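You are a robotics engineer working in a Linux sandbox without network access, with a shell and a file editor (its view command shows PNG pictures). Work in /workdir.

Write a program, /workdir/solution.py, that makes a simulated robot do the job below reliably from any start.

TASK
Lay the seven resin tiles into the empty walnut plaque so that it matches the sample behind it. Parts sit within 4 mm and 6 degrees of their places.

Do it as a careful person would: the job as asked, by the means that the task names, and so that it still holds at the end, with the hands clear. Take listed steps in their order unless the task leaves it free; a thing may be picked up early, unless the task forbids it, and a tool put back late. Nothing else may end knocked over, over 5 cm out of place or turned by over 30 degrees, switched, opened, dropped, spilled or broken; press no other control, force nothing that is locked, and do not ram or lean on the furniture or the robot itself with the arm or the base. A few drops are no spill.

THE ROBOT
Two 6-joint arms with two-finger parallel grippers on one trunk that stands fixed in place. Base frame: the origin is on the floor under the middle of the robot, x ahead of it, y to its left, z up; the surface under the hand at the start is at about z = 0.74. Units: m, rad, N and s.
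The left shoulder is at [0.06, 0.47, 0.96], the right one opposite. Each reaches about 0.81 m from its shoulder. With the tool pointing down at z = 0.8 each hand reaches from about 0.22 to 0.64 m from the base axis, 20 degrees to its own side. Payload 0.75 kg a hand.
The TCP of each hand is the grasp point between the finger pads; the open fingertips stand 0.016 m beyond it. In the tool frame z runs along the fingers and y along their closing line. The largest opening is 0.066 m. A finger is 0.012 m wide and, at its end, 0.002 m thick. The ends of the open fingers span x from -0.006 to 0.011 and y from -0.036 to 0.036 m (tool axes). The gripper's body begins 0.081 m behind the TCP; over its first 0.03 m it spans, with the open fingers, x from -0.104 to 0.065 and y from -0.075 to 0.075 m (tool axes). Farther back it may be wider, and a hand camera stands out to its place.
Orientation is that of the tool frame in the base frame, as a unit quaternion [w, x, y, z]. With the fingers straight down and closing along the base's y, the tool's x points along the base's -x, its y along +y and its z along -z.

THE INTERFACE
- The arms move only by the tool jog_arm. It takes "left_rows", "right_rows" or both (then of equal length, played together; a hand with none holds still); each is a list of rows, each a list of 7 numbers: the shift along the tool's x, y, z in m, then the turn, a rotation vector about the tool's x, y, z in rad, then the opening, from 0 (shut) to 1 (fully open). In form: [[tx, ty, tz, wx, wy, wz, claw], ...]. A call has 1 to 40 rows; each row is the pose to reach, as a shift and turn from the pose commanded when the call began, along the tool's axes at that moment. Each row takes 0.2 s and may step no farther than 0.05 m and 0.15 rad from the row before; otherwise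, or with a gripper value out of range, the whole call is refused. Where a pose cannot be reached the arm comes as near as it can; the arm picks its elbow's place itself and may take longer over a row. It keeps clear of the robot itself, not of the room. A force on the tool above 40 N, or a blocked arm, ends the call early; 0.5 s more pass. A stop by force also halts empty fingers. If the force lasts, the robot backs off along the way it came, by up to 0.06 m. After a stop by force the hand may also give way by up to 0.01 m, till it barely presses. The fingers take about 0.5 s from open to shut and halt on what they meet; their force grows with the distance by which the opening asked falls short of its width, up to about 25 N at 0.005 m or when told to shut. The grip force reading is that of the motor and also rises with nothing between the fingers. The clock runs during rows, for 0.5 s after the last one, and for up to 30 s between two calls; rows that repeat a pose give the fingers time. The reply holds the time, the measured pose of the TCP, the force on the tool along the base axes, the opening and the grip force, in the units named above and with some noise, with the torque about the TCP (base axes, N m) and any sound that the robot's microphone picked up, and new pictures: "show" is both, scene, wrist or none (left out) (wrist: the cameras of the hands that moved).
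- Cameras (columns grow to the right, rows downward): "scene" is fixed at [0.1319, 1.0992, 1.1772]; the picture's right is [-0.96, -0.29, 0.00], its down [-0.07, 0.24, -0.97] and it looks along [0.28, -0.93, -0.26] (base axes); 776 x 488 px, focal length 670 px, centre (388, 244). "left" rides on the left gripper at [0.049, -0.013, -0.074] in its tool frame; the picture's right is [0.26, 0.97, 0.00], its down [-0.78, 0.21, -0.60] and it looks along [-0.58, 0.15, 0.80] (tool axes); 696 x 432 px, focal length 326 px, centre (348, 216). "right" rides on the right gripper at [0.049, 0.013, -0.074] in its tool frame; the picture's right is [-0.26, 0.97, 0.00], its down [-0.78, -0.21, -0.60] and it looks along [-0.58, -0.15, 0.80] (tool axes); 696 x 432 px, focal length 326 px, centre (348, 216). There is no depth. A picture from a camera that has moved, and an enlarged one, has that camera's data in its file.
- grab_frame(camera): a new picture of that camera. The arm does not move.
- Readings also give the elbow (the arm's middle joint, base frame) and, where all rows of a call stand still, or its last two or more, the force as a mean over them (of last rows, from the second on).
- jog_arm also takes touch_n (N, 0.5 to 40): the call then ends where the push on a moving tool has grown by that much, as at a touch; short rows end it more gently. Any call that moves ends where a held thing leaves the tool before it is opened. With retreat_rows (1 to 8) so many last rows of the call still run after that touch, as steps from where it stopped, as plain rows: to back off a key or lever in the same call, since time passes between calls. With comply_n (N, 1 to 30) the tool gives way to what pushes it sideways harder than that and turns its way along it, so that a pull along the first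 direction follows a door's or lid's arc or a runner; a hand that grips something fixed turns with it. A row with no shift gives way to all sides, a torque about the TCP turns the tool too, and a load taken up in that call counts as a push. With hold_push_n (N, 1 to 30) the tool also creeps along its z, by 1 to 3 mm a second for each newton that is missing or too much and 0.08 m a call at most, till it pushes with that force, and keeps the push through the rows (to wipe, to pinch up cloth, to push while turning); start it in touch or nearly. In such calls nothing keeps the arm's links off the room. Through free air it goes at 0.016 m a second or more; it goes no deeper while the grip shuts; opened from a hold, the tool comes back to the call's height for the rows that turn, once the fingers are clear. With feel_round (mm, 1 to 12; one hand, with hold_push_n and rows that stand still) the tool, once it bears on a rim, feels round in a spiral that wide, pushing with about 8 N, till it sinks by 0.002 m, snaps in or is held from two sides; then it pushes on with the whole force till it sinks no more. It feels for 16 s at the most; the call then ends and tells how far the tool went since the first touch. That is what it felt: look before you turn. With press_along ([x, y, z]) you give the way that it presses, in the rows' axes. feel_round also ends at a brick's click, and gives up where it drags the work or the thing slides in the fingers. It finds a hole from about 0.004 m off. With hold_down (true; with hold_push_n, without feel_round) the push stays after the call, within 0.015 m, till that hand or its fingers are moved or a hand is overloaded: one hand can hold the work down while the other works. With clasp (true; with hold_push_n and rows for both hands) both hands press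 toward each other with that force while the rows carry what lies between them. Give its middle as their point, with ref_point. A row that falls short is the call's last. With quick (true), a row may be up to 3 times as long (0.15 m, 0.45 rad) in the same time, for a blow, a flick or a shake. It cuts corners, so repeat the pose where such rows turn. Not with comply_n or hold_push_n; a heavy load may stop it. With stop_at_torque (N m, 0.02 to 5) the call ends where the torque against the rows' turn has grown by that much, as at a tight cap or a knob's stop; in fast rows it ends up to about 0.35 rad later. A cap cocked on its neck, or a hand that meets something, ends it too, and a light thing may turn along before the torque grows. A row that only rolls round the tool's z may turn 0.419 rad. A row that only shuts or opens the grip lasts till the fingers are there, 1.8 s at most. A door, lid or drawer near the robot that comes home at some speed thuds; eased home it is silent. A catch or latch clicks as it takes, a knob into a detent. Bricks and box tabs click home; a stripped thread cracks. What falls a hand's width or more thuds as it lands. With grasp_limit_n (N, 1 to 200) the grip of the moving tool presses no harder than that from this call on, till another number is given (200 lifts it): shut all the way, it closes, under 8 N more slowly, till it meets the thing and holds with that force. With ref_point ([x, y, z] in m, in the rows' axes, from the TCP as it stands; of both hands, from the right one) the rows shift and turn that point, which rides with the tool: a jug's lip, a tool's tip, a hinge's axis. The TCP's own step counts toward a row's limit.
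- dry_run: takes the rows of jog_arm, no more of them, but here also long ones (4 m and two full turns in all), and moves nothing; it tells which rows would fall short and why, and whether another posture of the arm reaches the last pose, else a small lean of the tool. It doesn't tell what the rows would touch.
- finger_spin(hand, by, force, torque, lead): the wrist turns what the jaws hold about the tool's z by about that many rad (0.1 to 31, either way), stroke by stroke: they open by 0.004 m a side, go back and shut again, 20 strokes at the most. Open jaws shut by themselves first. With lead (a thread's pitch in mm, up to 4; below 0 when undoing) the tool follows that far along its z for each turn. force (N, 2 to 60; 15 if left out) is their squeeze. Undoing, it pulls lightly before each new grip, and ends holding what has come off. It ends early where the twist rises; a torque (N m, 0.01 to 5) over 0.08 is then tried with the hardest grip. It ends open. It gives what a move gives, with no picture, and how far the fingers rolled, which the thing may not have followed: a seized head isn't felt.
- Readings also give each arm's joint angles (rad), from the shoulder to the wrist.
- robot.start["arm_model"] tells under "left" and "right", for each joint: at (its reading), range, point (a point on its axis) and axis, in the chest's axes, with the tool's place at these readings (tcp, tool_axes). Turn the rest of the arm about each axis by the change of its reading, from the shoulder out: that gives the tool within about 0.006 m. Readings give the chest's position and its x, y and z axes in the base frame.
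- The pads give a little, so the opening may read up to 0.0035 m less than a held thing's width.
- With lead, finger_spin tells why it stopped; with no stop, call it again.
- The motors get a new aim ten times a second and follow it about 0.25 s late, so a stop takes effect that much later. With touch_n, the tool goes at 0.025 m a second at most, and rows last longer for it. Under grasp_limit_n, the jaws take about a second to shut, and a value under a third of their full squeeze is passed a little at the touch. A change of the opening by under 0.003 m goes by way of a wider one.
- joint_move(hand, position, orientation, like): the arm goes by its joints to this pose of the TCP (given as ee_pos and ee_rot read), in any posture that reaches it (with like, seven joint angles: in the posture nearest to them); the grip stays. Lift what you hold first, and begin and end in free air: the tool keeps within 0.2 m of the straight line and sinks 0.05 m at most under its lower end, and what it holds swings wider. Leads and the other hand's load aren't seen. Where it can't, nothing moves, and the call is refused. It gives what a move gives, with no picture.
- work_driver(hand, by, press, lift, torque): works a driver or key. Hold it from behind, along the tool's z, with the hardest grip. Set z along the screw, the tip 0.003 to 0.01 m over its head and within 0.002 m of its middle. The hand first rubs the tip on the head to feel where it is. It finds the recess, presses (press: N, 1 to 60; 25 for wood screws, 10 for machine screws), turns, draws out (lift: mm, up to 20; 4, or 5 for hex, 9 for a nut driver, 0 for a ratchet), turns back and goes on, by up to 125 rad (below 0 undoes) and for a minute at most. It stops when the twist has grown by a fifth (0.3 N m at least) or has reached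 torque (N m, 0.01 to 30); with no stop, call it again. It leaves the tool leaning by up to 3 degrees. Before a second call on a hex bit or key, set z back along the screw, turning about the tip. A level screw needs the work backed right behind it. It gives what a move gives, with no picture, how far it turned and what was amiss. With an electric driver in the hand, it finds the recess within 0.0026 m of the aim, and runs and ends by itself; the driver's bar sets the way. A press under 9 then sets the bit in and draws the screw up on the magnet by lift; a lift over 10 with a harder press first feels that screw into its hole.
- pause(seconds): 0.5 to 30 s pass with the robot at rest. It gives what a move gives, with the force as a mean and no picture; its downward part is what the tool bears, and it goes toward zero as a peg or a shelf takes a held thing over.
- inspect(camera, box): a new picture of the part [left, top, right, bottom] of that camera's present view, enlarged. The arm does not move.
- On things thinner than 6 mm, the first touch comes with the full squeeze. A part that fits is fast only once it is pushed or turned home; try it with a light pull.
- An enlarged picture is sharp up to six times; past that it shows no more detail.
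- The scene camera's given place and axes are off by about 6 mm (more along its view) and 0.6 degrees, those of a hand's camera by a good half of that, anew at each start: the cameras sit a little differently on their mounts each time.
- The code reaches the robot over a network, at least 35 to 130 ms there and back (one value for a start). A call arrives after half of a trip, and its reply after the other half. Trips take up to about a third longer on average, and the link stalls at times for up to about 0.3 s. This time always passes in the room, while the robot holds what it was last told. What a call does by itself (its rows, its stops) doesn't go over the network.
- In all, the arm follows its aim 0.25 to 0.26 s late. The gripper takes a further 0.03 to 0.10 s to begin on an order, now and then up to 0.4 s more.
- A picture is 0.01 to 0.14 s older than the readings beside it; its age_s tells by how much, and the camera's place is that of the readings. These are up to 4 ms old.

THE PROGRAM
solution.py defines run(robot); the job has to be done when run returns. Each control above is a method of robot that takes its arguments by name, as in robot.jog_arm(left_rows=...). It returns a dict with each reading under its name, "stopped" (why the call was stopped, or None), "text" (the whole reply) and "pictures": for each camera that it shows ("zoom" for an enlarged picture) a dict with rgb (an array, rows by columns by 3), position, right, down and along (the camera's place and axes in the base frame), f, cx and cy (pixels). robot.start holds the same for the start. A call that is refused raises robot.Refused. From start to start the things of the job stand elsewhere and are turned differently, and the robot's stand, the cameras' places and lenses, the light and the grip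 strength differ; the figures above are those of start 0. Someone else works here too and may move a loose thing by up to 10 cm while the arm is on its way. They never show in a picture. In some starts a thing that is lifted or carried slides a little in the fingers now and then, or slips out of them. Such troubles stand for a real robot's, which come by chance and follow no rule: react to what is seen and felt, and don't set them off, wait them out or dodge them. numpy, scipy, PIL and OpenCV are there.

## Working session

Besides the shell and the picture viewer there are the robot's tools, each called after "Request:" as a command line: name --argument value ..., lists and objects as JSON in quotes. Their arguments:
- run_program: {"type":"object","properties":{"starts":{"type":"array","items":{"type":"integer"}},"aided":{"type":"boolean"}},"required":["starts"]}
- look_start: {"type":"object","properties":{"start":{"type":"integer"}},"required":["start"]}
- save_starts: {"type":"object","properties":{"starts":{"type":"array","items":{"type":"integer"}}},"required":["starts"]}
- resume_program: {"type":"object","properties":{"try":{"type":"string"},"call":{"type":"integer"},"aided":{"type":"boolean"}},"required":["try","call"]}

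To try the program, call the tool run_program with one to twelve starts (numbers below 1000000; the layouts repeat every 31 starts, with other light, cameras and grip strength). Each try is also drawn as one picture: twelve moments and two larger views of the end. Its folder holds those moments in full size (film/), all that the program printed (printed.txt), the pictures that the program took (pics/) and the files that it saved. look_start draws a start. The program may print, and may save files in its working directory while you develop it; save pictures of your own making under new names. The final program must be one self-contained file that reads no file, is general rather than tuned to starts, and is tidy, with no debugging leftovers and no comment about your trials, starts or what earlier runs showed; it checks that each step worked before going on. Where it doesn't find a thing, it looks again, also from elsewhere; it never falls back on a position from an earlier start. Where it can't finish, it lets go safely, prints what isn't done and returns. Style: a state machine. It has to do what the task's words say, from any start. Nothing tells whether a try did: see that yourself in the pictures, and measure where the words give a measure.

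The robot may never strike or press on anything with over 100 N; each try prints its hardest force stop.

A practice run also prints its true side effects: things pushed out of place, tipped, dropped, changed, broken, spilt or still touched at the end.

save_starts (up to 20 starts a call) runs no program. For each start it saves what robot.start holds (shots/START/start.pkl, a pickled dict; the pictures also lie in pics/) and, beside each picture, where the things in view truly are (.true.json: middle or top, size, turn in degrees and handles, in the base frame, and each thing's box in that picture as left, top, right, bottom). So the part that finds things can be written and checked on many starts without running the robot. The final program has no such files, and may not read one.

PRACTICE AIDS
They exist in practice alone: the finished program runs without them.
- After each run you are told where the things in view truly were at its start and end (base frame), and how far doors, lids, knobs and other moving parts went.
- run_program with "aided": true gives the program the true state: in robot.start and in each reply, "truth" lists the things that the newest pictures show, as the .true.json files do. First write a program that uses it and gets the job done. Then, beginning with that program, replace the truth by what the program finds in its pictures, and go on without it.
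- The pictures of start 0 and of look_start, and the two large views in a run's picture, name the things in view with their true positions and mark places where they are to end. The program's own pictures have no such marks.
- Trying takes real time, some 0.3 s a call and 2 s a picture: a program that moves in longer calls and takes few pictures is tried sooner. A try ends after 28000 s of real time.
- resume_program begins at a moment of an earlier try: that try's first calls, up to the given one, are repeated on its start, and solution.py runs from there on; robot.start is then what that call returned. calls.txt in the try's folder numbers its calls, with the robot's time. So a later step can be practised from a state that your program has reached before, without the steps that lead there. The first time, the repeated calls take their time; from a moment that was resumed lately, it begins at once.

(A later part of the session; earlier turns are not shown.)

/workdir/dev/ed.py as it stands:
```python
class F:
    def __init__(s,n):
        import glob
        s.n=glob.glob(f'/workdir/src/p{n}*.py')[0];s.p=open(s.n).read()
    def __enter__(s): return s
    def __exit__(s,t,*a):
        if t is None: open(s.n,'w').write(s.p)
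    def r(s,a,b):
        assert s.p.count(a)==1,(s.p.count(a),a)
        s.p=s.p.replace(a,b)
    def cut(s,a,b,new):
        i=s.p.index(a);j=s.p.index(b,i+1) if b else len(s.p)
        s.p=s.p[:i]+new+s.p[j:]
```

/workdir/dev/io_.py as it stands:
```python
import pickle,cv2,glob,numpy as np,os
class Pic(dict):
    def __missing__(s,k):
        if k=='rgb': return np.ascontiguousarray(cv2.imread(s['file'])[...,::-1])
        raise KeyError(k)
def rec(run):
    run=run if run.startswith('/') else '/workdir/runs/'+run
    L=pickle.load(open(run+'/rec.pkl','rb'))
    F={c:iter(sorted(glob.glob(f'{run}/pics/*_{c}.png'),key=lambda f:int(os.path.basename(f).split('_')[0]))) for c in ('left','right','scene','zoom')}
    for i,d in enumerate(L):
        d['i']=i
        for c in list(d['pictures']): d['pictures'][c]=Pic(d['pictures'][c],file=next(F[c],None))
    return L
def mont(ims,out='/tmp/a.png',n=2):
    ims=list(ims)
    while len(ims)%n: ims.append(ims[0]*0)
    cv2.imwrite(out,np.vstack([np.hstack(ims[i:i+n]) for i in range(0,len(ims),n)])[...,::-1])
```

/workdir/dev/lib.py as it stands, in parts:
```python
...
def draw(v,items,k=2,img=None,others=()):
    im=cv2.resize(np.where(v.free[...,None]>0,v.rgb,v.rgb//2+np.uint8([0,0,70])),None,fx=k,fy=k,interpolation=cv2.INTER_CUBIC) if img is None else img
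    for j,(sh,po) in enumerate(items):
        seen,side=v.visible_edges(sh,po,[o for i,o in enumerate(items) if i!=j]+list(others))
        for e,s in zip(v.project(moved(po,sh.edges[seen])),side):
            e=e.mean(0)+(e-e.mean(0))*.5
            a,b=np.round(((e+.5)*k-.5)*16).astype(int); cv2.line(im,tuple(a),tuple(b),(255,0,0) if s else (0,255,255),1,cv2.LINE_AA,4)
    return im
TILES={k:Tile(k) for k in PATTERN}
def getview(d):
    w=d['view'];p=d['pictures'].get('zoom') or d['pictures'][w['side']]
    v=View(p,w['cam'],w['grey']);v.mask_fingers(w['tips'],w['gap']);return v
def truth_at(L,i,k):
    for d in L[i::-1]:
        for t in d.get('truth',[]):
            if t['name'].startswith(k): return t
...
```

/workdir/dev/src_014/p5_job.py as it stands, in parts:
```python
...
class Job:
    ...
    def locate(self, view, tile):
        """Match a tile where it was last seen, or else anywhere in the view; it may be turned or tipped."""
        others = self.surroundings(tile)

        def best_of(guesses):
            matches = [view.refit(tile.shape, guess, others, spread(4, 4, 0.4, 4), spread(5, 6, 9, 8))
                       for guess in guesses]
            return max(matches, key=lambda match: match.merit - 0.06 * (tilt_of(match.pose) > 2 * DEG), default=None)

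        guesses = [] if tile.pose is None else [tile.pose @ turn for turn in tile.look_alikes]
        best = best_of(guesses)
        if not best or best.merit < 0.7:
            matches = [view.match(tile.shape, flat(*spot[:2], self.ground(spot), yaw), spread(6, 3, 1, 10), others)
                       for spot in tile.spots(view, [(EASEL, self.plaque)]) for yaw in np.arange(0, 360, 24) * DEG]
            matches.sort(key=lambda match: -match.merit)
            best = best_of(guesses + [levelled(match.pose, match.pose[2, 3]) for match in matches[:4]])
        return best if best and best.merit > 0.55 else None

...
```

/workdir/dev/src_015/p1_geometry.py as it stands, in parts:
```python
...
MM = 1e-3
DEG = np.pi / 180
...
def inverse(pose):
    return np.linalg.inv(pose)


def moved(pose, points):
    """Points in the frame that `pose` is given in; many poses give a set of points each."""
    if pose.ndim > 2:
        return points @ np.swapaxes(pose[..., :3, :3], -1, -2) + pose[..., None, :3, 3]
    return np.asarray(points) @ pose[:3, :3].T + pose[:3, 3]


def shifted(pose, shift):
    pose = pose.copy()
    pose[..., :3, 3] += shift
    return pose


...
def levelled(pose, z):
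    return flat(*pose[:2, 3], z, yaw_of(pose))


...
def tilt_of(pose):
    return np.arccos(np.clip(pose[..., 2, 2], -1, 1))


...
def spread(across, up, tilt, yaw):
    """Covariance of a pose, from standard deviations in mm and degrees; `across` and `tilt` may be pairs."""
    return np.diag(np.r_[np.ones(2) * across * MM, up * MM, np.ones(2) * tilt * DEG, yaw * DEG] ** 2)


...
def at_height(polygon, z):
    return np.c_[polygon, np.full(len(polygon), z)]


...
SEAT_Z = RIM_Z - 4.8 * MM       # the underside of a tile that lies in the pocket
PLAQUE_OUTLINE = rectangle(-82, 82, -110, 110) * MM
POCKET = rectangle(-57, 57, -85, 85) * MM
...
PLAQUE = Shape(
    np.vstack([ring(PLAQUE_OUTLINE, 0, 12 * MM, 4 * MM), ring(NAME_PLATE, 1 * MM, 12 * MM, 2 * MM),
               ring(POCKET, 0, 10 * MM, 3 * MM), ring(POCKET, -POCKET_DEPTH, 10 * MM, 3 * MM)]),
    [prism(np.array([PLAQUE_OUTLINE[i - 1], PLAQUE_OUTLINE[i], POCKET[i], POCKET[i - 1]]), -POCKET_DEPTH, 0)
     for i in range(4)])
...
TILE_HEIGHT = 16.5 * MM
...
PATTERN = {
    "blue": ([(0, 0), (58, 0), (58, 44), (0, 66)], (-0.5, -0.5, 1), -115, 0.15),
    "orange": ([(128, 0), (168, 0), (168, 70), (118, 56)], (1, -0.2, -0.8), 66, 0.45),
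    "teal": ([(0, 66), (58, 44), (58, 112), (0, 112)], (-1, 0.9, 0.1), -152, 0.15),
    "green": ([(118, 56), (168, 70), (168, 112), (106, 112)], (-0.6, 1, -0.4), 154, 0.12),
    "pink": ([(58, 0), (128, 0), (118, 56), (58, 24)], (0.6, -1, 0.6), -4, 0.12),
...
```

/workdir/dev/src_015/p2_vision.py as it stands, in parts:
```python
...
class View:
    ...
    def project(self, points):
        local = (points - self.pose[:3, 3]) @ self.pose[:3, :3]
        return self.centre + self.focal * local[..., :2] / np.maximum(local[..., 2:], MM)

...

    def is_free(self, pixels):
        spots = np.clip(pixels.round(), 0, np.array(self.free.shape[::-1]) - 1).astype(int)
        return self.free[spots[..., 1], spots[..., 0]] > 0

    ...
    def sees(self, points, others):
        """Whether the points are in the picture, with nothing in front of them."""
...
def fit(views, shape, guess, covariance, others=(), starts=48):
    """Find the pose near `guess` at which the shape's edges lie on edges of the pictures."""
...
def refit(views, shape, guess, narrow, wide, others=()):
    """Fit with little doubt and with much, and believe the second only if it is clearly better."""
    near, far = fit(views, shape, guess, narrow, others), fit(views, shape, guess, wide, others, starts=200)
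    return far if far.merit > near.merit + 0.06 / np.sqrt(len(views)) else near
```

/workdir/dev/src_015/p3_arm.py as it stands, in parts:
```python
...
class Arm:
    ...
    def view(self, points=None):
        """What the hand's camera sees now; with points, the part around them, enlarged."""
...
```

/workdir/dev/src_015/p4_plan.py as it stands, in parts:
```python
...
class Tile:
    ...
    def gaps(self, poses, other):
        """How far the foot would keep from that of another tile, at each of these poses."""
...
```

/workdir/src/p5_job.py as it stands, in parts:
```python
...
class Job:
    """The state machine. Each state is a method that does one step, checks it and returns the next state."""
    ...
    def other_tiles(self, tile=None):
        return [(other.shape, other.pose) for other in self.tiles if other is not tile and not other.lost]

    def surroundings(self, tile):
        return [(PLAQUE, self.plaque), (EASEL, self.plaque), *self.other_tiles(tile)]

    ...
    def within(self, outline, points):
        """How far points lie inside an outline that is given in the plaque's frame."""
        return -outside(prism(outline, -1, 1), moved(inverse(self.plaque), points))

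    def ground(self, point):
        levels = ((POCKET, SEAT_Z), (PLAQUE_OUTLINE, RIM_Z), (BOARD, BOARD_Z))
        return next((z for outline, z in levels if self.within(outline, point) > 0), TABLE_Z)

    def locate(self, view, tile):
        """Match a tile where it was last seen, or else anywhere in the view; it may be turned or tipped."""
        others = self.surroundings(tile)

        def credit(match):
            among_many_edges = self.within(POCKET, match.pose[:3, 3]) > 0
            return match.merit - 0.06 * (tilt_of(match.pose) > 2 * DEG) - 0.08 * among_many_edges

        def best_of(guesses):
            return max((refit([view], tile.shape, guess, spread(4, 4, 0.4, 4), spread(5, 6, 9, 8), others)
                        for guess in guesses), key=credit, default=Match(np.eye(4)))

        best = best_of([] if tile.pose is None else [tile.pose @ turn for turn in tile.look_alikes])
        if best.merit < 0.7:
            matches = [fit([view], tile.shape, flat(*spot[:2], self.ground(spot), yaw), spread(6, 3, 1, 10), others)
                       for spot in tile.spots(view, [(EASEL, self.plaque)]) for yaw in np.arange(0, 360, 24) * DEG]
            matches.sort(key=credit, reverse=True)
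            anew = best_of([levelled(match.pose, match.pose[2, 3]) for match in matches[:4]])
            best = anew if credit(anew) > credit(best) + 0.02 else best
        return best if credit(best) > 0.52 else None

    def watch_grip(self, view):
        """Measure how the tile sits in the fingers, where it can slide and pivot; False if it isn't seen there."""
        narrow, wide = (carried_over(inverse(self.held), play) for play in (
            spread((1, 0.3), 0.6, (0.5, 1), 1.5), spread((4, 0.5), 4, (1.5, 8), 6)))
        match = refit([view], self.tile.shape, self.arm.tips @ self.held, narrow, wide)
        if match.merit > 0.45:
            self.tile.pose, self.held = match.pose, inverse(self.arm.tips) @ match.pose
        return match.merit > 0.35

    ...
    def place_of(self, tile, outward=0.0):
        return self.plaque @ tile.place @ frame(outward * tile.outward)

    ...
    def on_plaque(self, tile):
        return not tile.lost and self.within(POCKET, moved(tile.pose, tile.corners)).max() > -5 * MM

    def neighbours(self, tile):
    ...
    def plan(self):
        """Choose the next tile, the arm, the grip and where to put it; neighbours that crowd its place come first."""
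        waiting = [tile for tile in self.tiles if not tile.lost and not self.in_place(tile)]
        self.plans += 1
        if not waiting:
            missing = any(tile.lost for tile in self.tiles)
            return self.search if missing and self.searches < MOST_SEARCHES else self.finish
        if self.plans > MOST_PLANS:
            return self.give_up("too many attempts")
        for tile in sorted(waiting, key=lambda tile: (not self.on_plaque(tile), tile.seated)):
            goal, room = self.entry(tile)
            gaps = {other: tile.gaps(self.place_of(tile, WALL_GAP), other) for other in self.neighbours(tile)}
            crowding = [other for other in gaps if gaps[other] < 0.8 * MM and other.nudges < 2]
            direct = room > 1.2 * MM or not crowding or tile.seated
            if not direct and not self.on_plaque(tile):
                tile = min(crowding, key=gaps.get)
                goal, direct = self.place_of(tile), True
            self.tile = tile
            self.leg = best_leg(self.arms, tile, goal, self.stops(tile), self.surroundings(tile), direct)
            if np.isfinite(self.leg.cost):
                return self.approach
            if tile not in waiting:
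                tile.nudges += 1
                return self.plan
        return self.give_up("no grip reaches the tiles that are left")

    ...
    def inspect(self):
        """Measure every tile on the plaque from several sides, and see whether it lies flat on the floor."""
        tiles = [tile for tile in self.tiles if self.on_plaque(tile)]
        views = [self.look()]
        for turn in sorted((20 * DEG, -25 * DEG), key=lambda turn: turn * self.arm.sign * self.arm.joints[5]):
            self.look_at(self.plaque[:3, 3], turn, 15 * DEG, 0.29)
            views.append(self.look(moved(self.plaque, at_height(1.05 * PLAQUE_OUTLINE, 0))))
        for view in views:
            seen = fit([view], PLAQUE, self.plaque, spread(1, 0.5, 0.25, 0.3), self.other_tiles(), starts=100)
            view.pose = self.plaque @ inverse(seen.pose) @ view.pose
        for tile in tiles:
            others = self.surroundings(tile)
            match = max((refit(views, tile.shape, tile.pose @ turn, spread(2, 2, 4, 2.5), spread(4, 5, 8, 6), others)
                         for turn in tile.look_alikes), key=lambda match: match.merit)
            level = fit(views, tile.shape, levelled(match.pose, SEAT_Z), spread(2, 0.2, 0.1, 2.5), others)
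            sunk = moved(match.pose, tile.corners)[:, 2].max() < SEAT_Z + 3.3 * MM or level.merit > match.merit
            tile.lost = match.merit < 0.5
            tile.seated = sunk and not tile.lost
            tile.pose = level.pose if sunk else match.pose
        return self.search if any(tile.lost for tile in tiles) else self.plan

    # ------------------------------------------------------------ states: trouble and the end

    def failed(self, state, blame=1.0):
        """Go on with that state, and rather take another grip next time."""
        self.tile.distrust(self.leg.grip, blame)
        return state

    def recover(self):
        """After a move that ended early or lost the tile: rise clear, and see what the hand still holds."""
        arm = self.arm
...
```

View /workdir/runs/017_start200/film.png

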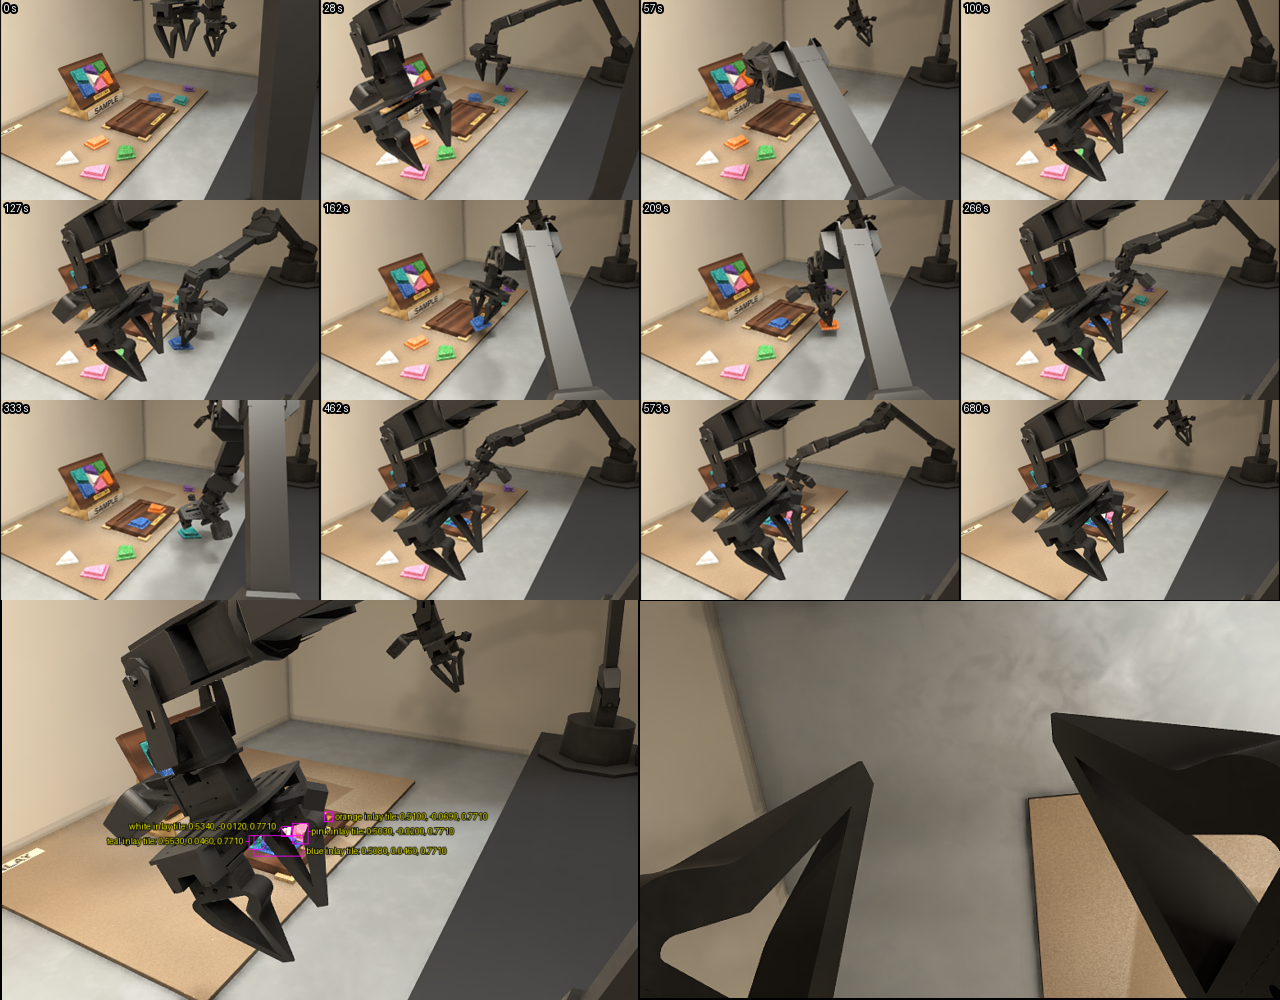

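```bash
cd /workdir; diff src/p5_job.py dev/src_015/p5_job.py; cp -r src dev/src_017; cat runs/016_start115/out.txt | cut -c1-260 | tail -60; nproc
```

```text
7c7
< PLACE_TOLERANCE = 2.8 * MM, 3.5 * DEG
---
> PLACE_TOLERANCE = 3.2 * MM, 3.5 * DEG
#844-847 1946s inspect>plan bl(-0.8,1.1,0.1) or(-1.0,-1.1,-0.0) te(1.2,1.2,-0.0) gr(-1.6,-1.1,0.3) pi(UP 61.2,1.2,2.0,-0.2,9.7,-117.7) pu(UP -25.3,17.8,11.3,16.5,-0.4,17.5)
#848-847 1946s plan>approach == pink right stop c9.3 h-170 l24 w52.6 room 1.9 seated False
#848-849 1955s approach>grasp at 550.5 -44.2 763.9 -0.3 9.6 -115.0 tilt 8
#850-853 1962s grasp>release gap 35.2 held -0.5 -0.1 -0.4 0.3 -0.2 0.1
#854-855 1964s release>withdraw
#856-857 1970s withdraw>inspect
#858-862 1979s inspect>search bl(-0.9,1.0,0.1) or(-0.9,-1.0,-0.1) te(1.2,1.2,0.1) gr(-0.1,0.1,-2.1) pu(UP -13.0,18.5,12.3,19.2,-3.8,15.2)
#863-863 1983s search>inspect lost []
#864-867 1988s inspect>plan bl(-0.7,1.1,0.1) or(-0.9,-1.1,0.1) te(1.1,1.2,0.2) gr(-0.2,0.2,-2.0) pi(UP 61.7,18.0,10.8,19.3,-0.3,-13.2) pu(UP -12.9,18.3,12.1,18.3,-3.6,14.5)
#868-867 1988s plan>approach == pink right FINAL c4.8 h90 l6 w35.6 room 1.7 seated False
#868-869 1996s approach>grasp at 549.8 -27.5 772.7 19.3 0.1 -10.7 tilt 19
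#870-872 2002s grasp>lift gap 35.6 held -0.0 -1.0 -0.3 -0.2 -0.1 -0.0
#873-873 2004s lift>carry gap 35.6 held -0.4 -1.2 -0.8 -0.3 0.0 0.0
A move ended early: D
#875-876 2010s recover>search
#877-878 2017s search>inspect lost []
#879-882 2022s inspect>search bl(-0.7,1.1,0.3) or(-0.8,-1.2,0.1) te(1.2,1.2,-0.0) gr(-0.2,-0.0,-2.2) pi(UP 33.3,10.2,8.6,16.8,0.4,-6.7)
#883-904 2087s search>plan lost []
#905-904 2087s plan>approach == pink right FINAL c5.3 h10 l6 w52.6 room 1.7 seated False
#905-909 2100s approach>grasp at 522.0 -36.7 770.6 16.8 0.8 -4.9 tilt 17
#910-912 2106s grasp>lift gap 52.1 held 0.2 0.0 -0.4 -0.3 0.1 0.0
#913-913 2108s lift>carry gap 52.1 held -0.1 -0.1 0.3 -0.6 1.3 -0.1
A move ended early: D
#915-916 2115s recover>search
#917-918 2122s search>inspect lost []
#919-922 2127s inspect>plan bl(-0.8,1.2,0.0) or(-1.0,-1.0,0.1) te(1.2,1.3,0.3) gr(-0.0,-1.1,0.1) pi(-0.5,0.7,0.2)
#923-922 2127s plan>approach == white left stop c6.3 h-118 l6 w32.2 room 2.1 seated False
#923-925 2137s approach>grasp at 571.7 263.4 749.9 -0.1 -0.0 42.5 tilt 0
#926-930 2146s grasp>lift gap 31.8 held -0.0 -0.0 -0.6 0.1 0.1 0.0
#931-931 2148s lift>carry gap 31.8 held 0.1 -0.1 -1.0 -0.8 0.6 -0.1
A move ended early: D
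#933-934 2153s recover>search
#935-936 2160s search>plan lost []
#937-936 2160s plan>approach == white left stop c7.0 h118 l-6 w32.2 room 2.1 seated False
#937-937 2164s approach>grasp at 574.1 263.1 749.7 -0.2 -0.1 42.5 tilt 0
#938-940 2170s grasp>lift gap 31.9 held 0.2 -0.5 -0.2 -0.1 -0.0 -0.0
#941-941 2172s lift>carry gap 31.9 held -0.1 0.2 -0.0 0.0 0.0 0.0
#942-943 2177s carry>put_down gap 31.9 held -0.2 0.3 0.2 0.1 0.1 0.0
#944-946 2183s put_down>release rel 0.1 -2.1 0.8 -0.5 0.1 0.1
#947-948 2185s release>withdraw
#949-950 2190s withdraw>plan
#951-950 2190s plan>approach == white right FINAL c3.3 h-0 l18 w33.8 room 2.1 seated False
#951-955 2206s approach>grasp at 340.0 -49.1 741.3 -0.5 -0.1 45.1 tilt 1
#956-958 2212s grasp>lift gap 33.5 held 0.6 0.0 -0.2 0.1 -0.3 -0.1
#959-959 2214s lift>carry gap 33.5 held 0.5 0.2 -0.1 0.2 -0.7 0.1
A move ended early: D
#961-962 2219s recover>search
#963-969 2241s search>plan lost []
#970-969 2241s plan>approach == white right FINAL c4.3 h62 l18 w32.2 room 2.1 seated False
#970-972 2250s approach>grasp at 353.3 -41.1 741.1 -0.0 0.2 41.6 tilt 0
#973-975 2255s grasp>lift gap 32.0 held -0.2 -0.3 -0.8 -0.1 -0.1 0.1
#976-976 2257s lift>carry gap 32.0 held -0.3 -0.5 -0.8 -0.1 -0.0 -0.0
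A move ended early: D
#978-979 2265s recover>search
#980-981 2272s search>inspect lost []
#982-985 2277s inspect>plan bl(-0.8,1.2,0.1) or(-0.9,-1.1,0.1) te(1.2,1.3,0.1) gr(-0.0,-1.1,0.0) pi(-0.2,0.8,0.3) wh(0.4,-1.3,0.2)
Stopping: no grip reaches the tiles that are left.
#986-985 2277s plan>finish
Not in place: purple.
#986-986 2282s finish>None
2
```

```bash
cd /workdir/dev; cat > x1.py <<'E'
from lib import *
import sys
L=rec('016_start115')
d=[d for d in L if d.get('truth')][50]
print(d['truth'][0]); print([t['name'] for t in d['truth']])
print(sum('truth' in d for d in L),len(L), sum(bool(d.get('truth')) for d in L))
for d in L[858:864]: print(d['i'],d['call'],list(d['pictures']),'view' in d,[j['state'] for j in d.get('job',[])],[t['name'][:3] for t in d.get('truth',[])])
E
python x1.py; cat u12.py | head -60
```

```text
{'name': 'green inlay tile', 'centre': [0.458, 0.139, 0.758], 'size': [0.061, 0.055, 0.018], 'yaw': -60.0, 'tilt': 0, 'foot_top_z': [0.749, 0.767]}
['green inlay tile', 'pink inlay tile', 'orange inlay tile', 'white inlay tile', 'teal inlay tile', 'purple inlay tile', 'blue inlay tile', 'empty walnut plaque', 'inlay work board', 'finished sample']
987 987 987
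858 jog_arm [] False [] ['gre', 'pin', 'ora', 'whi', 'tea', 'pur', 'blu', 'emp', 'inl', 'fin']
859 jog_arm ['right'] True [] ['gre', 'pin', 'ora', 'whi', 'tea', 'pur', 'blu', 'emp', 'inl', 'fin']
860 inspect ['zoom'] True [] ['gre', 'pin', 'ora', 'whi', 'tea', 'pur', 'blu', 'emp', 'inl', 'fin']
861 jog_arm ['right'] True [] ['gre', 'pin', 'ora', 'whi', 'tea', 'pur', 'blu', 'emp', 'inl', 'fin']
862 inspect ['zoom'] True ['search'] ['gre', 'pin', 'ora', 'whi', 'tea', 'pur', 'blu', 'emp', 'inl', 'fin']
863 jog_arm ['right'] True ['inspect'] ['gre', 'pin', 'ora', 'whi', 'tea', 'pur', 'blu', 'emp', 'inl', 'fin']
from lib import *
L=rec('013_start1')
for d in L[147:156]: print(d['i'],d['call'],d.get('stopped'),d['right_ee_pos'],d['right_joint angles'],d['right_elbow'],[l for l in d['text'].split('\n') if not l.startswith(('left_','right_','time','chest'))])
L=rec('013_start0')
for d in L[30:43]: print(d['i'],[(t['centre'],t['yaw']) for t in d.get('truth',[]) if 'blue' in t['name']],d['right_ee_pos'],d['right_finger_gap'])
```

```bash
cd /workdir/dev; python - <<'E'
from ed import F
with F(4) as f:
    f.r("""        self.hue, self.saturation = PATTERN[name][2:]
""","""        self.hue, self.saturation = PATTERN[name][2:]
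        self.face = at_height(np.vstack([part * block for part in (0.2, 0.5, 0.8)]), TILE_HEIGHT)
""")
    f.r("""    def spots(self, view, others):""",'''    def off_colour(self, views, pose, others):
        """The share of the top face, at this pose, where the pictures show a colour that isn't the tile's."""
        points = moved(pose, self.face)
        chroma = np.concatenate([view.chroma(view.project(points))[view.sees(points, others)] for view in views])
        foreign = abs(chroma) > 0.25
        if self.hue is not None:
            foreign &= abs(np.angle(chroma / np.exp(1j * self.hue * DEG))) > 30 * DEG
        return foreign.sum() / (len(foreign) + 1)

    def spots(self, view, others):''')
E
cat > x2.py <<'E'
from lib import *
import sys,glob,pickle
rows=[]
for run in sorted(glob.glob('/workdir/runs/01[56]_*')):
    L=rec(run)
    for d in L:
        for j in d.get('job',[]):
            if j['state']=='plan' or j['state']=='grasp' or j['state']=='search':
                if 'view' not in d: continue
                v=getview(d)
                c=truth_at(L,d['i'],'empty')['centre']
                for k,(p,lost,seated) in j['tiles'].items():
                    if lost: continue
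                    t=TILES[k]
                    others=[(TILES[q].shape,s[0]) for q,s in j['tiles'].items() if q!=k and not s[1]]
                    n=v.sees(moved(p,t.face),others).sum()
                    if n<10 or np.linalg.norm(p[:3,3]-v.pose[:3,3])>.35: continue
                    tr=truth_at(L,d['i'],k);f=t.corners
                    mid=moved(inverse(j['plaque'])@p,(f.max(0)+f.min(0))/2+(0,0,.008))
                    err=np.linalg.norm(mid[:2]-(np.array(tr['centre'])-c)[:2])*1e3
                    rows.append((run[-12:],d['i'],k,err,t.off_colour([v],p,others),n))
import collections
for k in TILES:
    a=np.array([r[4] for r in rows if r[2]==k and r[3]<5]);b=np.array([r[4] for r in rows if r[2]==k and r[3]>20])
    print(k,len(a),np.percentile(a,[50,90,99,100]),len(b),np.sort(b))
print([r for r in rows if r[3]<5 and r[4]>.3])
E
python x2.py
```

```text
blue 482 [0.   0.   0.   0.89] 4 [0.86 0.92 0.96 0.97]
orange 453 [0. 0. 0. 0.] 0 []
teal 424 [0.   0.   0.   0.03] 0 []
green 398 [0.   0.   0.   0.24] 0 []
pink 322 [0.   0.   0.   0.03] 0 []
purple 194 [0. 0. 0. 0.] 60 [0.   0.   0.   0.   0.   0.   0.   0.   0.   0.   0.   0.   0.   0.   0.   0.   0.   0.   0.   0.   0.   0.   0.   0.   0.   0.   0.   0.   0.   0.   0.   0.   0.   0.   0.   0.   0.   0.   0.03
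 0.08 0.14 0.18 0.19 0.19 0.22 0.32 0.51 0.62 0.65 0.68 0.7  0.7  0.7  0.73 0.73 0.84 0.84 0.89 0.92 0.95]
white 169 [0. 0. 0. 0.] 2 [0. 0.]
[('016_start119', 235, 'blue', np.float64(0.8077838018454829), np.float64(0.8918918918918919), np.int64(36)), ('016_start119', 237, 'blue', np.float64(1.868455618726701), np.float64(0.7297297297297297), np.int64(36))]
```

```bash
cd /workdir/dev; python - <<'E'
from ed import F
with F(5) as f:
    f.r('''    def locate(self, view, tile):''','''    def rested(self, view, tile, pose):
        """One picture tells depth poorly: slide the pose along the line of sight till the tile is about on the ground."""
        corners, inner = (moved(pose, part * tile.corners) for part in (1, 0.85))
        clearance = min(corner[2] - self.ground(point) for corner, point in zip(corners, inner))
        if abs(clearance) > 6 * MM or self.within(PLAQUE_OUTLINE, pose[:3, 3]) > 0:
            return pose
        sight = pose[:3, 3] - view.pose[:3, 3]
        return shifted(pose, (np.clip(clearance, -MM, MM) - clearance) * sight / sight[2])

    def locate(self, view, tile):''')
    f.r('''            return match.merit - 0.06 * (tilt_of(match.pose) > 2 * DEG) - 0.08 * among_many_edges
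''','''            return (match.merit - tile.off_colour([view], match.pose, others) / 2
                    - 0.06 * (tilt_of(match.pose) > 2 * DEG) - 0.08 * among_many_edges)
''')
    f.r('''        best = best_of([] if tile.pose is None else [tile.pose @ turn for turn in tile.look_alikes])
        if best.merit < 0.7:
''','''        guesses = [] if tile.pose is None else [tile.pose @ turn for turn in tile.look_alikes]
        best = best_of([levelled(pose, pose[2, 3]) if tilt_of(pose) < 4 * DEG else pose for pose in guesses])
        if credit(best) < 0.66:
''')
    f.r('''        return best if credit(best) > 0.52 else None
''','''        if credit(best) < 0.52:
            return None
        best.pose = self.rested(view, tile, best.pose)
        return best

    def measure(self, views, tile):
        """Match a tile on the plaque in several views at once, and see whether it lies flat on the floor."""
        others = self.surroundings(tile)
        match = max((refit(views, tile.shape, tile.pose @ turn, spread(2, 2, 4, 2.5), spread(4, 5, 8, 6), others)
                     for turn in tile.look_alikes), key=lambda match: match.merit)
        level = fit(views, tile.shape, levelled(match.pose, SEAT_Z), spread(2, 0.2, 0.1, 2.5), others)
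        proud = moved(match.pose, tile.corners)[:, 2].max() - SEAT_Z
        tile.lost = match.merit - tile.off_colour(views, match.pose, others) / 2 < 0.5
        tile.seated = not tile.lost and proud < (6 if level.merit > match.merit else 3.3) * MM
        if not tile.lost:
            tile.pose = level.pose if tile.seated else match.pose
''')
    f.r('''        return not tile.lost and self.within(POCKET, moved(tile.pose, tile.corners)).max() > -5 * MM
''','''        return tile.pose is not None and self.within(POCKET, moved(tile.pose, tile.corners)).max() > -5 * MM

    def covered(self, tile):
        """Whether another tile lies on top of this seated one."""
        loose = [other for other in self.tiles if not (other.seated or other.lost)]
        return tile.seated and any(tile.gaps(tile.pose, other) < -15 * MM for other in loose)

    def top_down(self, tiles):
        """Those on the plaque first, beginning with the highest."""
        return sorted(tiles, key=lambda tile: -tile.pose[2, 3] if self.on_plaque(tile) else 0)
''')
    f.r('''        for tile in sorted(waiting, key=lambda tile: (not self.on_plaque(tile), tile.seated)):''','''        for tile in self.top_down(waiting):''')
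    f.r('''        """Measure every tile on the plaque from several sides, and see whether it lies flat on the floor."""
        tiles = [tile for tile in self.tiles if self.on_plaque(tile)]
''','''        """Measure every tile on the plaque from several sides."""
        known = [tile for tile in self.tiles if not tile.lost]
''')
    f.cut('''        for tile in tiles:
            others = self.surroundings(tile)
''','''
    # ------------------------------------------------------------ states: trouble''','''        for tile in self.top_down(filter(self.on_plaque, self.tiles)):
            if not self.covered(tile):
                self.measure(views, tile)
        return self.search if any(tile.lost for tile in known) else self.plan
''')
E
cat > x3.py <<'E'
from lib import *
import sys,glob,pickle
from multiprocessing import Pool
def mk(j):
    J=Job.__new__(Job);J.tiles=list(TILES.values());J.plaque=j['plaque']
    for t in J.tiles: t.pose,t.lost,t.seated=j['tiles'][t.name]
    return J
def err(L,i,J,t):
    c=truth_at(L,i,'empty')['centre'];tr=truth_at(L,i,t.name);f=t.corners
    mid=moved(inverse(J.plaque)@t.pose,(f.max(0)+f.min(0))/2+(0,0,.008))
    return np.linalg.norm(mid[:2]-(np.array(tr['centre'])-c)[:2])*1e3,tr['centre'][2],tr['tilt']
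def one(run):
    L=rec(run);rows=[]
    js=[(d['i'],j) for d in L for j in d.get('job',[])]
    for (i,j),(i2,j2) in zip(js,js[1:]):
        if j['state']!='inspect' or j2['state']=='recover': continue
        vs=[d for d in L[i:i2+1] if 'view' in d]
        if len(vs)<5: continue
        views=[getview(d) for d in (vs[-5],vs[-3],vs[-1])]
        J=mk(j2);old={t.name:(t.lost,t.seated,err(L,i2,J,t)[0]) for t in J.tiles}
        J=mk(j)
        for view in views:
            seen = fit([view], PLAQUE, J.plaque, spread(1, 0.5, 0.25, 0.3), J.other_tiles(), starts=100)
            view.pose = J.plaque @ inverse(seen.pose) @ view.pose
        for t in J.top_down(filter(J.on_plaque,J.tiles)):
            cov=J.covered(t)
            if not cov: J.measure(views,t)
            rows.append((run[-12:],i2,t.name,cov,bool(t.lost),bool(t.seated),*np.round(err(L,i2,J,t),3).tolist(),old[t.name]))
    return rows
if __name__=='__main__':
    rows=sum(Pool(2).map(one,sorted(glob.glob('/workdir/runs/'+sys.argv[1])),1),[])
    pickle.dump(rows,open('x3.pkl','wb'))
    print(len(rows),'covered',sum(r[3] for r in rows))
    def bad(lost,seated,e,z,tilt):
        ts=.7695<z<.7725 and tilt<3
        return 'LOST' if lost else 'far' if e>4 else 'seat' if seated!=ts else ''
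    for r in rows:
        a,b=bad(*r[4:9]),bad(*r[9],*r[7:9])
        if a or b: print(*r[:9],'|new',a,'|old',b)
E
time python x3.py '016_*'
```

```text
836 covered 14
016_start115 141 teal False False False 4.146 0.781 14.0 |new far |old far
016_start115 294 green True False True 0.931 0.771 0.0 |new  |old seat
016_start115 314 purple False True False 47.628 0.784 121.0 |new LOST |old LOST
016_start115 340 purple False False False 13.43 0.784 121.0 |new far |old far
016_start115 356 purple False True False 30.702 0.777 161.0 |new LOST |old LOST
016_start115 365 purple False True False 11.02 0.777 161.0 |new LOST |old LOST
016_start115 394 purple False False True 99.685 0.777 161.0 |new far |old far
016_start115 409 purple False False True 101.319 0.777 161.0 |new far |old far
016_start115 425 purple False False True 98.633 0.777 161.0 |new far |old far
016_start115 441 purple False True False 98.63 0.777 162.0 |new LOST |old far
016_start115 455 purple False True False 101.132 0.777 162.0 |new LOST |old far
016_start115 469 purple False False True 101.59 0.777 162.0 |new far |old far
016_start115 483 purple False True False 101.91 0.777 162.0 |new LOST |old far
016_start115 497 purple False True False 101.277 0.777 162.0 |new LOST |old far
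016_start115 512 purple False False True 100.759 0.777 163.0 |new far |old far
016_start115 527 purple False False True 99.849 0.777 163.0 |new far |old far
016_start115 541 purple False True False 99.208 0.777 163.0 |new LOST |old far
016_start115 557 purple False False True 97.652 0.777 163.0 |new far |old far
016_start115 574 purple False True False 97.634 0.777 163.0 |new LOST |old far
016_start115 589 purple False False True 100.436 0.777 163.0 |new far |old far
016_start115 604 purple False True False 100.663 0.777 163.0 |new LOST |old far
016_start115 620 purple False True False 100.612 0.777 163.0 |new LOST |old far
016_start115 632 purple False True False 99.858 0.777 163.0 |new LOST |old far
016_start115 646 purple False False True 100.212 0.777 163.0 |new far |old far
016_start115 662 purple False True False 100.803 0.777 163.0 |new LOST |old far
016_start115 676 purple False False True 100.146 0.777 163.0 |new far |old far
016_start115 688 purple False True False 100.474 0.777 163.0 |new LOST |old far
016_start115 702 purple False False True 98.009 0.777 163.0 |new far |old far
016_start115 716 purple False True False 98.242 0.777 163.0 |new LOST |old far
016_start115 730 purple False True False 98.941 0.777 163.0 |new LOST |old far
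016_start115 744 purple False True False 99.193 0.777 164.0 |new LOST |old far
016_start115 758 purple False True False 97.603 0.777 164.0 |new LOST |old far
016_start115 822 purple False True False 91.353 0.757 121.0 |new LOST |old far
016_start115 822 pink False True False 53.546 0.78 20.0 |new LOST |old LOST
016_start115 834 purple False True False 103.814 0.757 121.0 |new LOST |old far
016_start115 834 pink False True False 13.808 0.78 20.0 |new LOST |old far
016_start115 847 purple False True False 103.025 0.757 121.0 |new LOST |old far
016_start115 847 pink False True False 14.567 0.779 18.0 |new LOST |old far
016_start115 862 purple False True False 109.565 0.757 121.0 |new LOST |old far
016_start115 862 pink False True False 16.721 0.78 19.0 |new LOST |old LOST
016_start115 867 purple False True False 98.017 0.757 121.0 |new LOST |old far
016_start115 882 purple False True False 97.997 0.757 121.0 |new LOST |old LOST
016_start117 111 orange False False True 2.243 0.774 5.0 |new seat |old seat
016_start118 386 white False True False 22.305 0.789 0.0 |new LOST |old LOST
016_start118 413 white False True False 17.919 0.789 0.0 |new LOST |old LOST
016_start118 418 white False True False 18.854 0.789 0.0 |new LOST |old LOST
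016_start118 423 white False True False 4.789 0.789 0.0 |new LOST |old LOST
016_start119 235 blue True False True 0.953 0.771 0.0 |new  |old seat
016_start119 235 pink False False True 10.659 0.789 0.0 |new far |old far
016_start119 249 blue False True False 5.701 0.771 0.0 |new LOST |old 
016_start120 256 blue True False True 0.479 0.771 0.0 |new  |old LOST
016_start120 256 pink False True False 18.029 0.789 0.0 |new LOST |old LOST
016_start120 261 blue False True False 38.741 0.771 0.0 |new LOST |old far
016_start120 288 blue False True False 45.668 0.771 0.0 |new LOST |old far
016_start120 306 teal False True False 92.85 0.769 16.0 |new LOST |old LOST
016_start120 468 white False True False 12.142 0.789 0.0 |new LOST |old LOST
real	1m9.554s
user	2m8.924s
sys	0m0.663s
```

```bash
cd /workdir/dev; grep -n "^#\(9\|10\|11\|12\|13\)[0-9]-" ../runs/016_start117/out.txt | cut -c1-220; cat > x4.py <<'E'
from x3 import *
L=rec(sys.argv[1]);I=int(sys.argv[2]);t=TILES[sys.argv[3]]
js=[(d['i'],j) for d in L for j in d.get('job',[])]
for (i,j),(i2,j2) in zip(js,js[1:]):
    if j['state']=='inspect' and i2==I: break
vs=[d for d in L[i:i2+1] if 'view' in d];views=[getview(d) for d in (vs[-5],vs[-3],vs[-1])]
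J=mk(j)
for view in views:
    seen = fit([view], PLAQUE, J.plaque, spread(1, 0.5, 0.25, 0.3), J.other_tiles(), starts=100)
    view.pose = J.plaque @ inverse(seen.pose) @ view.pose
others=J.surroundings(t)
m=refit(views,t.shape,t.pose,spread(2, 2, 4, 2.5), spread(4, 5, 8, 6), others)
l=fit(views, t.shape, levelled(m.pose, SEAT_Z), spread(2, 0.2, 0.1, 2.5), others)
for q in (m,l): print(q.merit,q.pieces,V6(inverse(J.place_of(t))@q.pose),(moved(q.pose,t.corners)[:,2]-SEAT_Z)*1e3)
for d in L[i:i2+1]: print(truth_at(L,d['i'],t.name))
mont([cv2.resize(draw(v,[(t.shape,m.pose)],1,others=others),(696,432)) for v in views])
E
python x4.py 016_start117 111 orange
```

```text
32:#91-92 232s withdraw>plan
33:#93-92 232s plan>approach == orange right FINAL c3.4 h-0 l12 w31.9 room 4.0 seated False
34:#93-97 247s approach>grasp at 359.0 -7.3 741.0 -0.3 0.1 30.1 tilt 0
35:#98-100 253s grasp>lift gap 31.6 held -1.2 0.0 -0.5 -0.2 0.0 0.2
36:#101-101 255s lift>carry gap 31.6 held -1.4 0.0 0.1 0.1 0.5 -0.2
38:#103-104 262s recover>search
39:#105-107 271s search>inspect lost []
40:#108-111 278s inspect>plan bl(-0.8,1.0,0.2) or(-4.7,9.0,-1.5)
41:#112-111 278s plan>approach == orange right FINAL c3.4 h10 l12 w31.8 room 4.0 seated True
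42:#112-113 285s approach>grasp at 515.4 -59.2 762.2 -0.0 -0.0 1.0 tilt 0
43:#114-119 295s grasp>slide gap 30.8 held 0.9 0.2 -0.9 -0.2 -0.0 0.2
44:#120-122 302s slide>release off 0.2 -0.8 0.2 -0.1 -0.2 0.4
45:#123-124 304s release>withdraw
46:#125-126 310s withdraw>inspect
47:#127-131 319s inspect>plan bl(-1.1,0.9,0.1) or(0.4,0.6,1.3)
48:#132-131 319s plan>approach == teal right FINAL c5.9 h69 l39 w45.8 room 3.1 seated False
49:#132-133 326s approach>grasp at 485.9 -206.3 747.3 -0.6 0.5 -79.4 tilt 1
50:#134-137 333s grasp>lift gap 45.1 held 0.4 1.0 -0.9 -0.1 0.2 -0.2
51:#138-138 336s lift>carry gap 45.1 held 0.2 2.1 0.1 0.5 -0.5 1.2
52:#139-142 348s carry>insert gap 45.1 held 0.2 2.2 -0.1 -0.6 -0.6 1.5
0.5189538271001098 131 [-1.16  9.91 -8.   -1.95  1.9   1.57] [-7.54 -6.22 -8.54 -9.72]
0.4556776349511611 146 [-4.69  8.95  0.3  -0.05 -0.02 -1.51] [0.27 0.3  0.33 0.28]
{'name': 'orange inlay tile', 'centre': [0.505, -0.062, 0.774], 'size': [0.049, 0.069, 0.018], 'yaw': -88.0, 'tilt': 5, 'foot_top_z': [0.762, 0.787]}
{'name': 'orange inlay tile', 'centre': [0.505, -0.062, 0.774], 'size': [0.049, 0.069, 0.018], 'yaw': -88.0, 'tilt': 5, 'foot_top_z': [0.762, 0.787]}
{'name': 'orange inlay tile', 'centre': [0.505, -0.062, 0.774], 'size': [0.049, 0.069, 0.018], 'yaw': -88.0, 'tilt': 5, 'foot_top_z': [0.762, 0.787]}
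{'name': 'orange inlay tile', 'centre': [0.505, -0.062, 0.774], 'size': [0.049, 0.069, 0.018], 'yaw': -88.0, 'tilt': 5, 'foot_top_z': [0.762, 0.787]}
{'name': 'orange inlay tile', 'centre': [0.505, -0.062, 0.774], 'size': [0.049, 0.069, 0.018], 'yaw': -88.0, 'tilt': 5, 'foot_top_z': [0.762, 0.787]}
```

View /tmp/a.png

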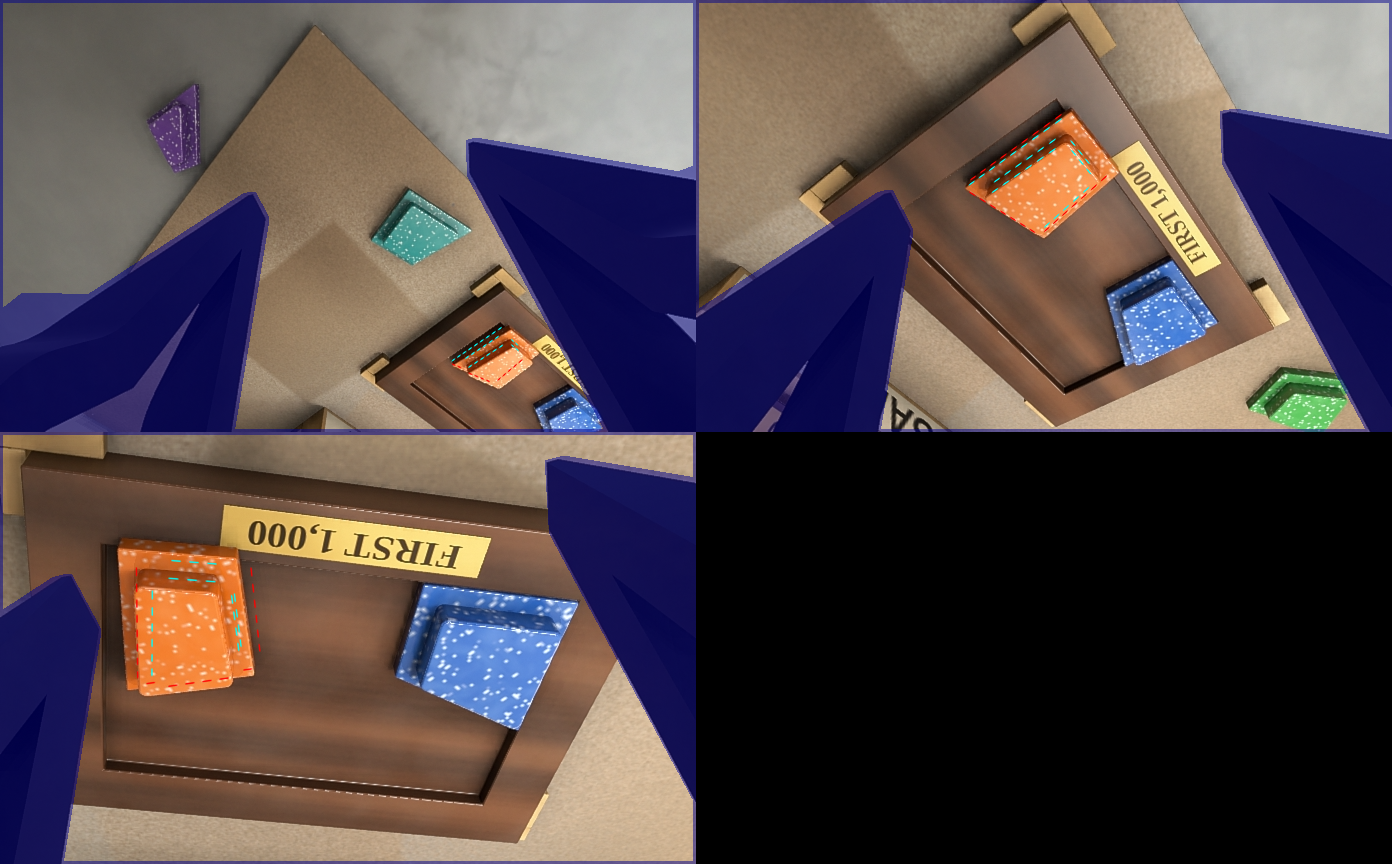

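```bash
cd /workdir/dev; python - <<'E'
from ed import F
with F(2) as f:
    f.r('''    def is_free(self, pixels):''','''    def slid(self, pose, z):
        """The pose moved along its line of sight to this height."""
        sight = pose[:3, 3] - self.pose[:3, 3]
        return shifted(pose, (z - pose[2, 3]) * sight / sight[2])

    def is_free(self, pixels):''')
with F(4) as f:
    f.cut('''    def off_colour(''','''    def spots(''','''    def credit(self, views, match, others):
        """A match's merit, less what speaks against it: a top face that is hidden or shows another colour."""
        points = moved(match.pose, self.face)
        chroma = np.concatenate([view.chroma(view.project(points))[view.sees(points, others)] for view in views])
        foreign = abs(chroma) > 0.25
        if self.hue is not None:
            foreign &= abs(np.angle(chroma / np.exp(1j * self.hue * DEG))) > 30 * DEG
        return match.merit - 0.5 * (foreign.mean() if len(foreign) > 5 else 1)

''')
with F(5) as f:
    f.r('''        sight = pose[:3, 3] - view.pose[:3, 3]
        return shifted(pose, (np.clip(clearance, -MM, MM) - clearance) * sight / sight[2])
''','''        return view.slid(pose, pose[2, 3] - clearance + np.clip(clearance, -MM, MM))
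''')
    f.r('''            return (match.merit - tile.off_colour([view], match.pose, others) / 2
                    - 0.06 * (tilt_of(match.pose) > 2 * DEG) - 0.08 * among_many_edges)
''','''            return tile.credit([view], match, others) - 0.06 * (tilt_of(match.pose) > 2 * DEG) - 0.08 * among_many_edges
''')
    f.cut('''        match = max((refit(views, tile.shape, tile.pose @ turn, spread(2, 2, 4, 2.5)''','''    def watch_grip(''','''
        def credit(match):
            return tile.credit(views, match, others)

        def best_of(guesses):
            return max((refit(views, tile.shape, guess @ turn, spread(2, 2, 4, 2.5), spread(4, 5, 8, 6), others)
                        for guess, turn in itertools.product(guesses, tile.look_alikes)), key=credit)

        best = best_of([tile.pose])
        if credit(best) < 0.65:
            poses = [views[0].slid(tile.pose, SEAT_Z + part * TILE_HEIGHT) for part in (0, 0.5, 1)]
            best = best_of([best.pose, *poses, *(levelled(pose, pose[2, 3]) for pose in poses)])
        level = fit(views, tile.shape, levelled(best.pose, SEAT_Z), spread(2, 0.2, 0.1, 2.5), others)
        proud = moved(best.pose, tile.corners)[:, 2].max() - SEAT_Z
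        tile.lost = credit(best) < 0.5
        tile.seated = not tile.lost and proud < (6 if level.merit > best.merit else 3.3) * MM
        if not tile.lost:
            tile.pose = level.pose if tile.seated else best.pose

''')
E
time python x3.py '016_*' | grep -v "purple False True"
```

```text
836 covered 14
016_start115 141 teal False False False 0.103 0.781 14.0 |new  |old far
016_start115 294 green True False True 0.931 0.771 0.0 |new  |old seat
016_start115 340 purple False False False 11.874 0.784 121.0 |new far |old far
016_start115 394 purple False False True 99.665 0.777 161.0 |new far |old far
016_start115 409 purple False False True 101.313 0.777 161.0 |new far |old far
016_start115 425 purple False False True 98.631 0.777 161.0 |new far |old far
016_start115 469 purple False False True 101.592 0.777 162.0 |new far |old far
016_start115 512 purple False False True 100.761 0.777 163.0 |new far |old far
016_start115 527 purple False False True 99.844 0.777 163.0 |new far |old far
016_start115 574 purple False False True 100.849 0.777 163.0 |new far |old far
016_start115 589 purple False False True 100.436 0.777 163.0 |new far |old far
016_start115 646 purple False False True 100.212 0.777 163.0 |new far |old far
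016_start115 676 purple False False True 100.135 0.777 163.0 |new far |old far
016_start115 688 purple False False True 99.697 0.777 163.0 |new far |old far
016_start115 702 purple False False True 98.006 0.777 163.0 |new far |old far
016_start115 744 purple False False True 97.334 0.777 164.0 |new far |old far
016_start115 822 pink False True False 53.546 0.78 20.0 |new LOST |old LOST
016_start115 834 pink False True False 13.808 0.78 20.0 |new LOST |old far
016_start115 847 pink False True False 14.567 0.779 18.0 |new LOST |old far
016_start115 862 pink False True False 16.721 0.78 19.0 |new LOST |old LOST
016_start117 111 orange False False False 0.432 0.774 5.0 |new  |old seat
016_start118 386 white False False False 0.859 0.789 0.0 |new  |old LOST
016_start118 413 white False False False 0.78 0.789 0.0 |new  |old LOST
016_start118 418 white False False False 0.731 0.789 0.0 |new  |old LOST
016_start118 423 white False False False 0.654 0.789 0.0 |new  |old LOST
016_start119 235 blue True False True 0.953 0.771 0.0 |new  |old seat
016_start119 235 pink False False False 0.318 0.789 0.0 |new  |old far
016_start119 249 blue False True False 5.701 0.771 0.0 |new LOST |old 
016_start120 256 blue True False True 0.479 0.771 0.0 |new  |old LOST
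016_start120 256 pink False False True 21.944 0.789 0.0 |new far |old LOST
016_start120 261 blue False True False 38.741 0.771 0.0 |new LOST |old far
016_start120 288 blue False True False 45.668 0.771 0.0 |new LOST |old far
016_start120 306 teal False True False 92.85 0.769 16.0 |new LOST |old LOST
016_start120 468 white False False False 0.868 0.789 0.0 |new  |old LOST
real	1m36.089s
user	3m4.387s
sys	0m0.643s
```

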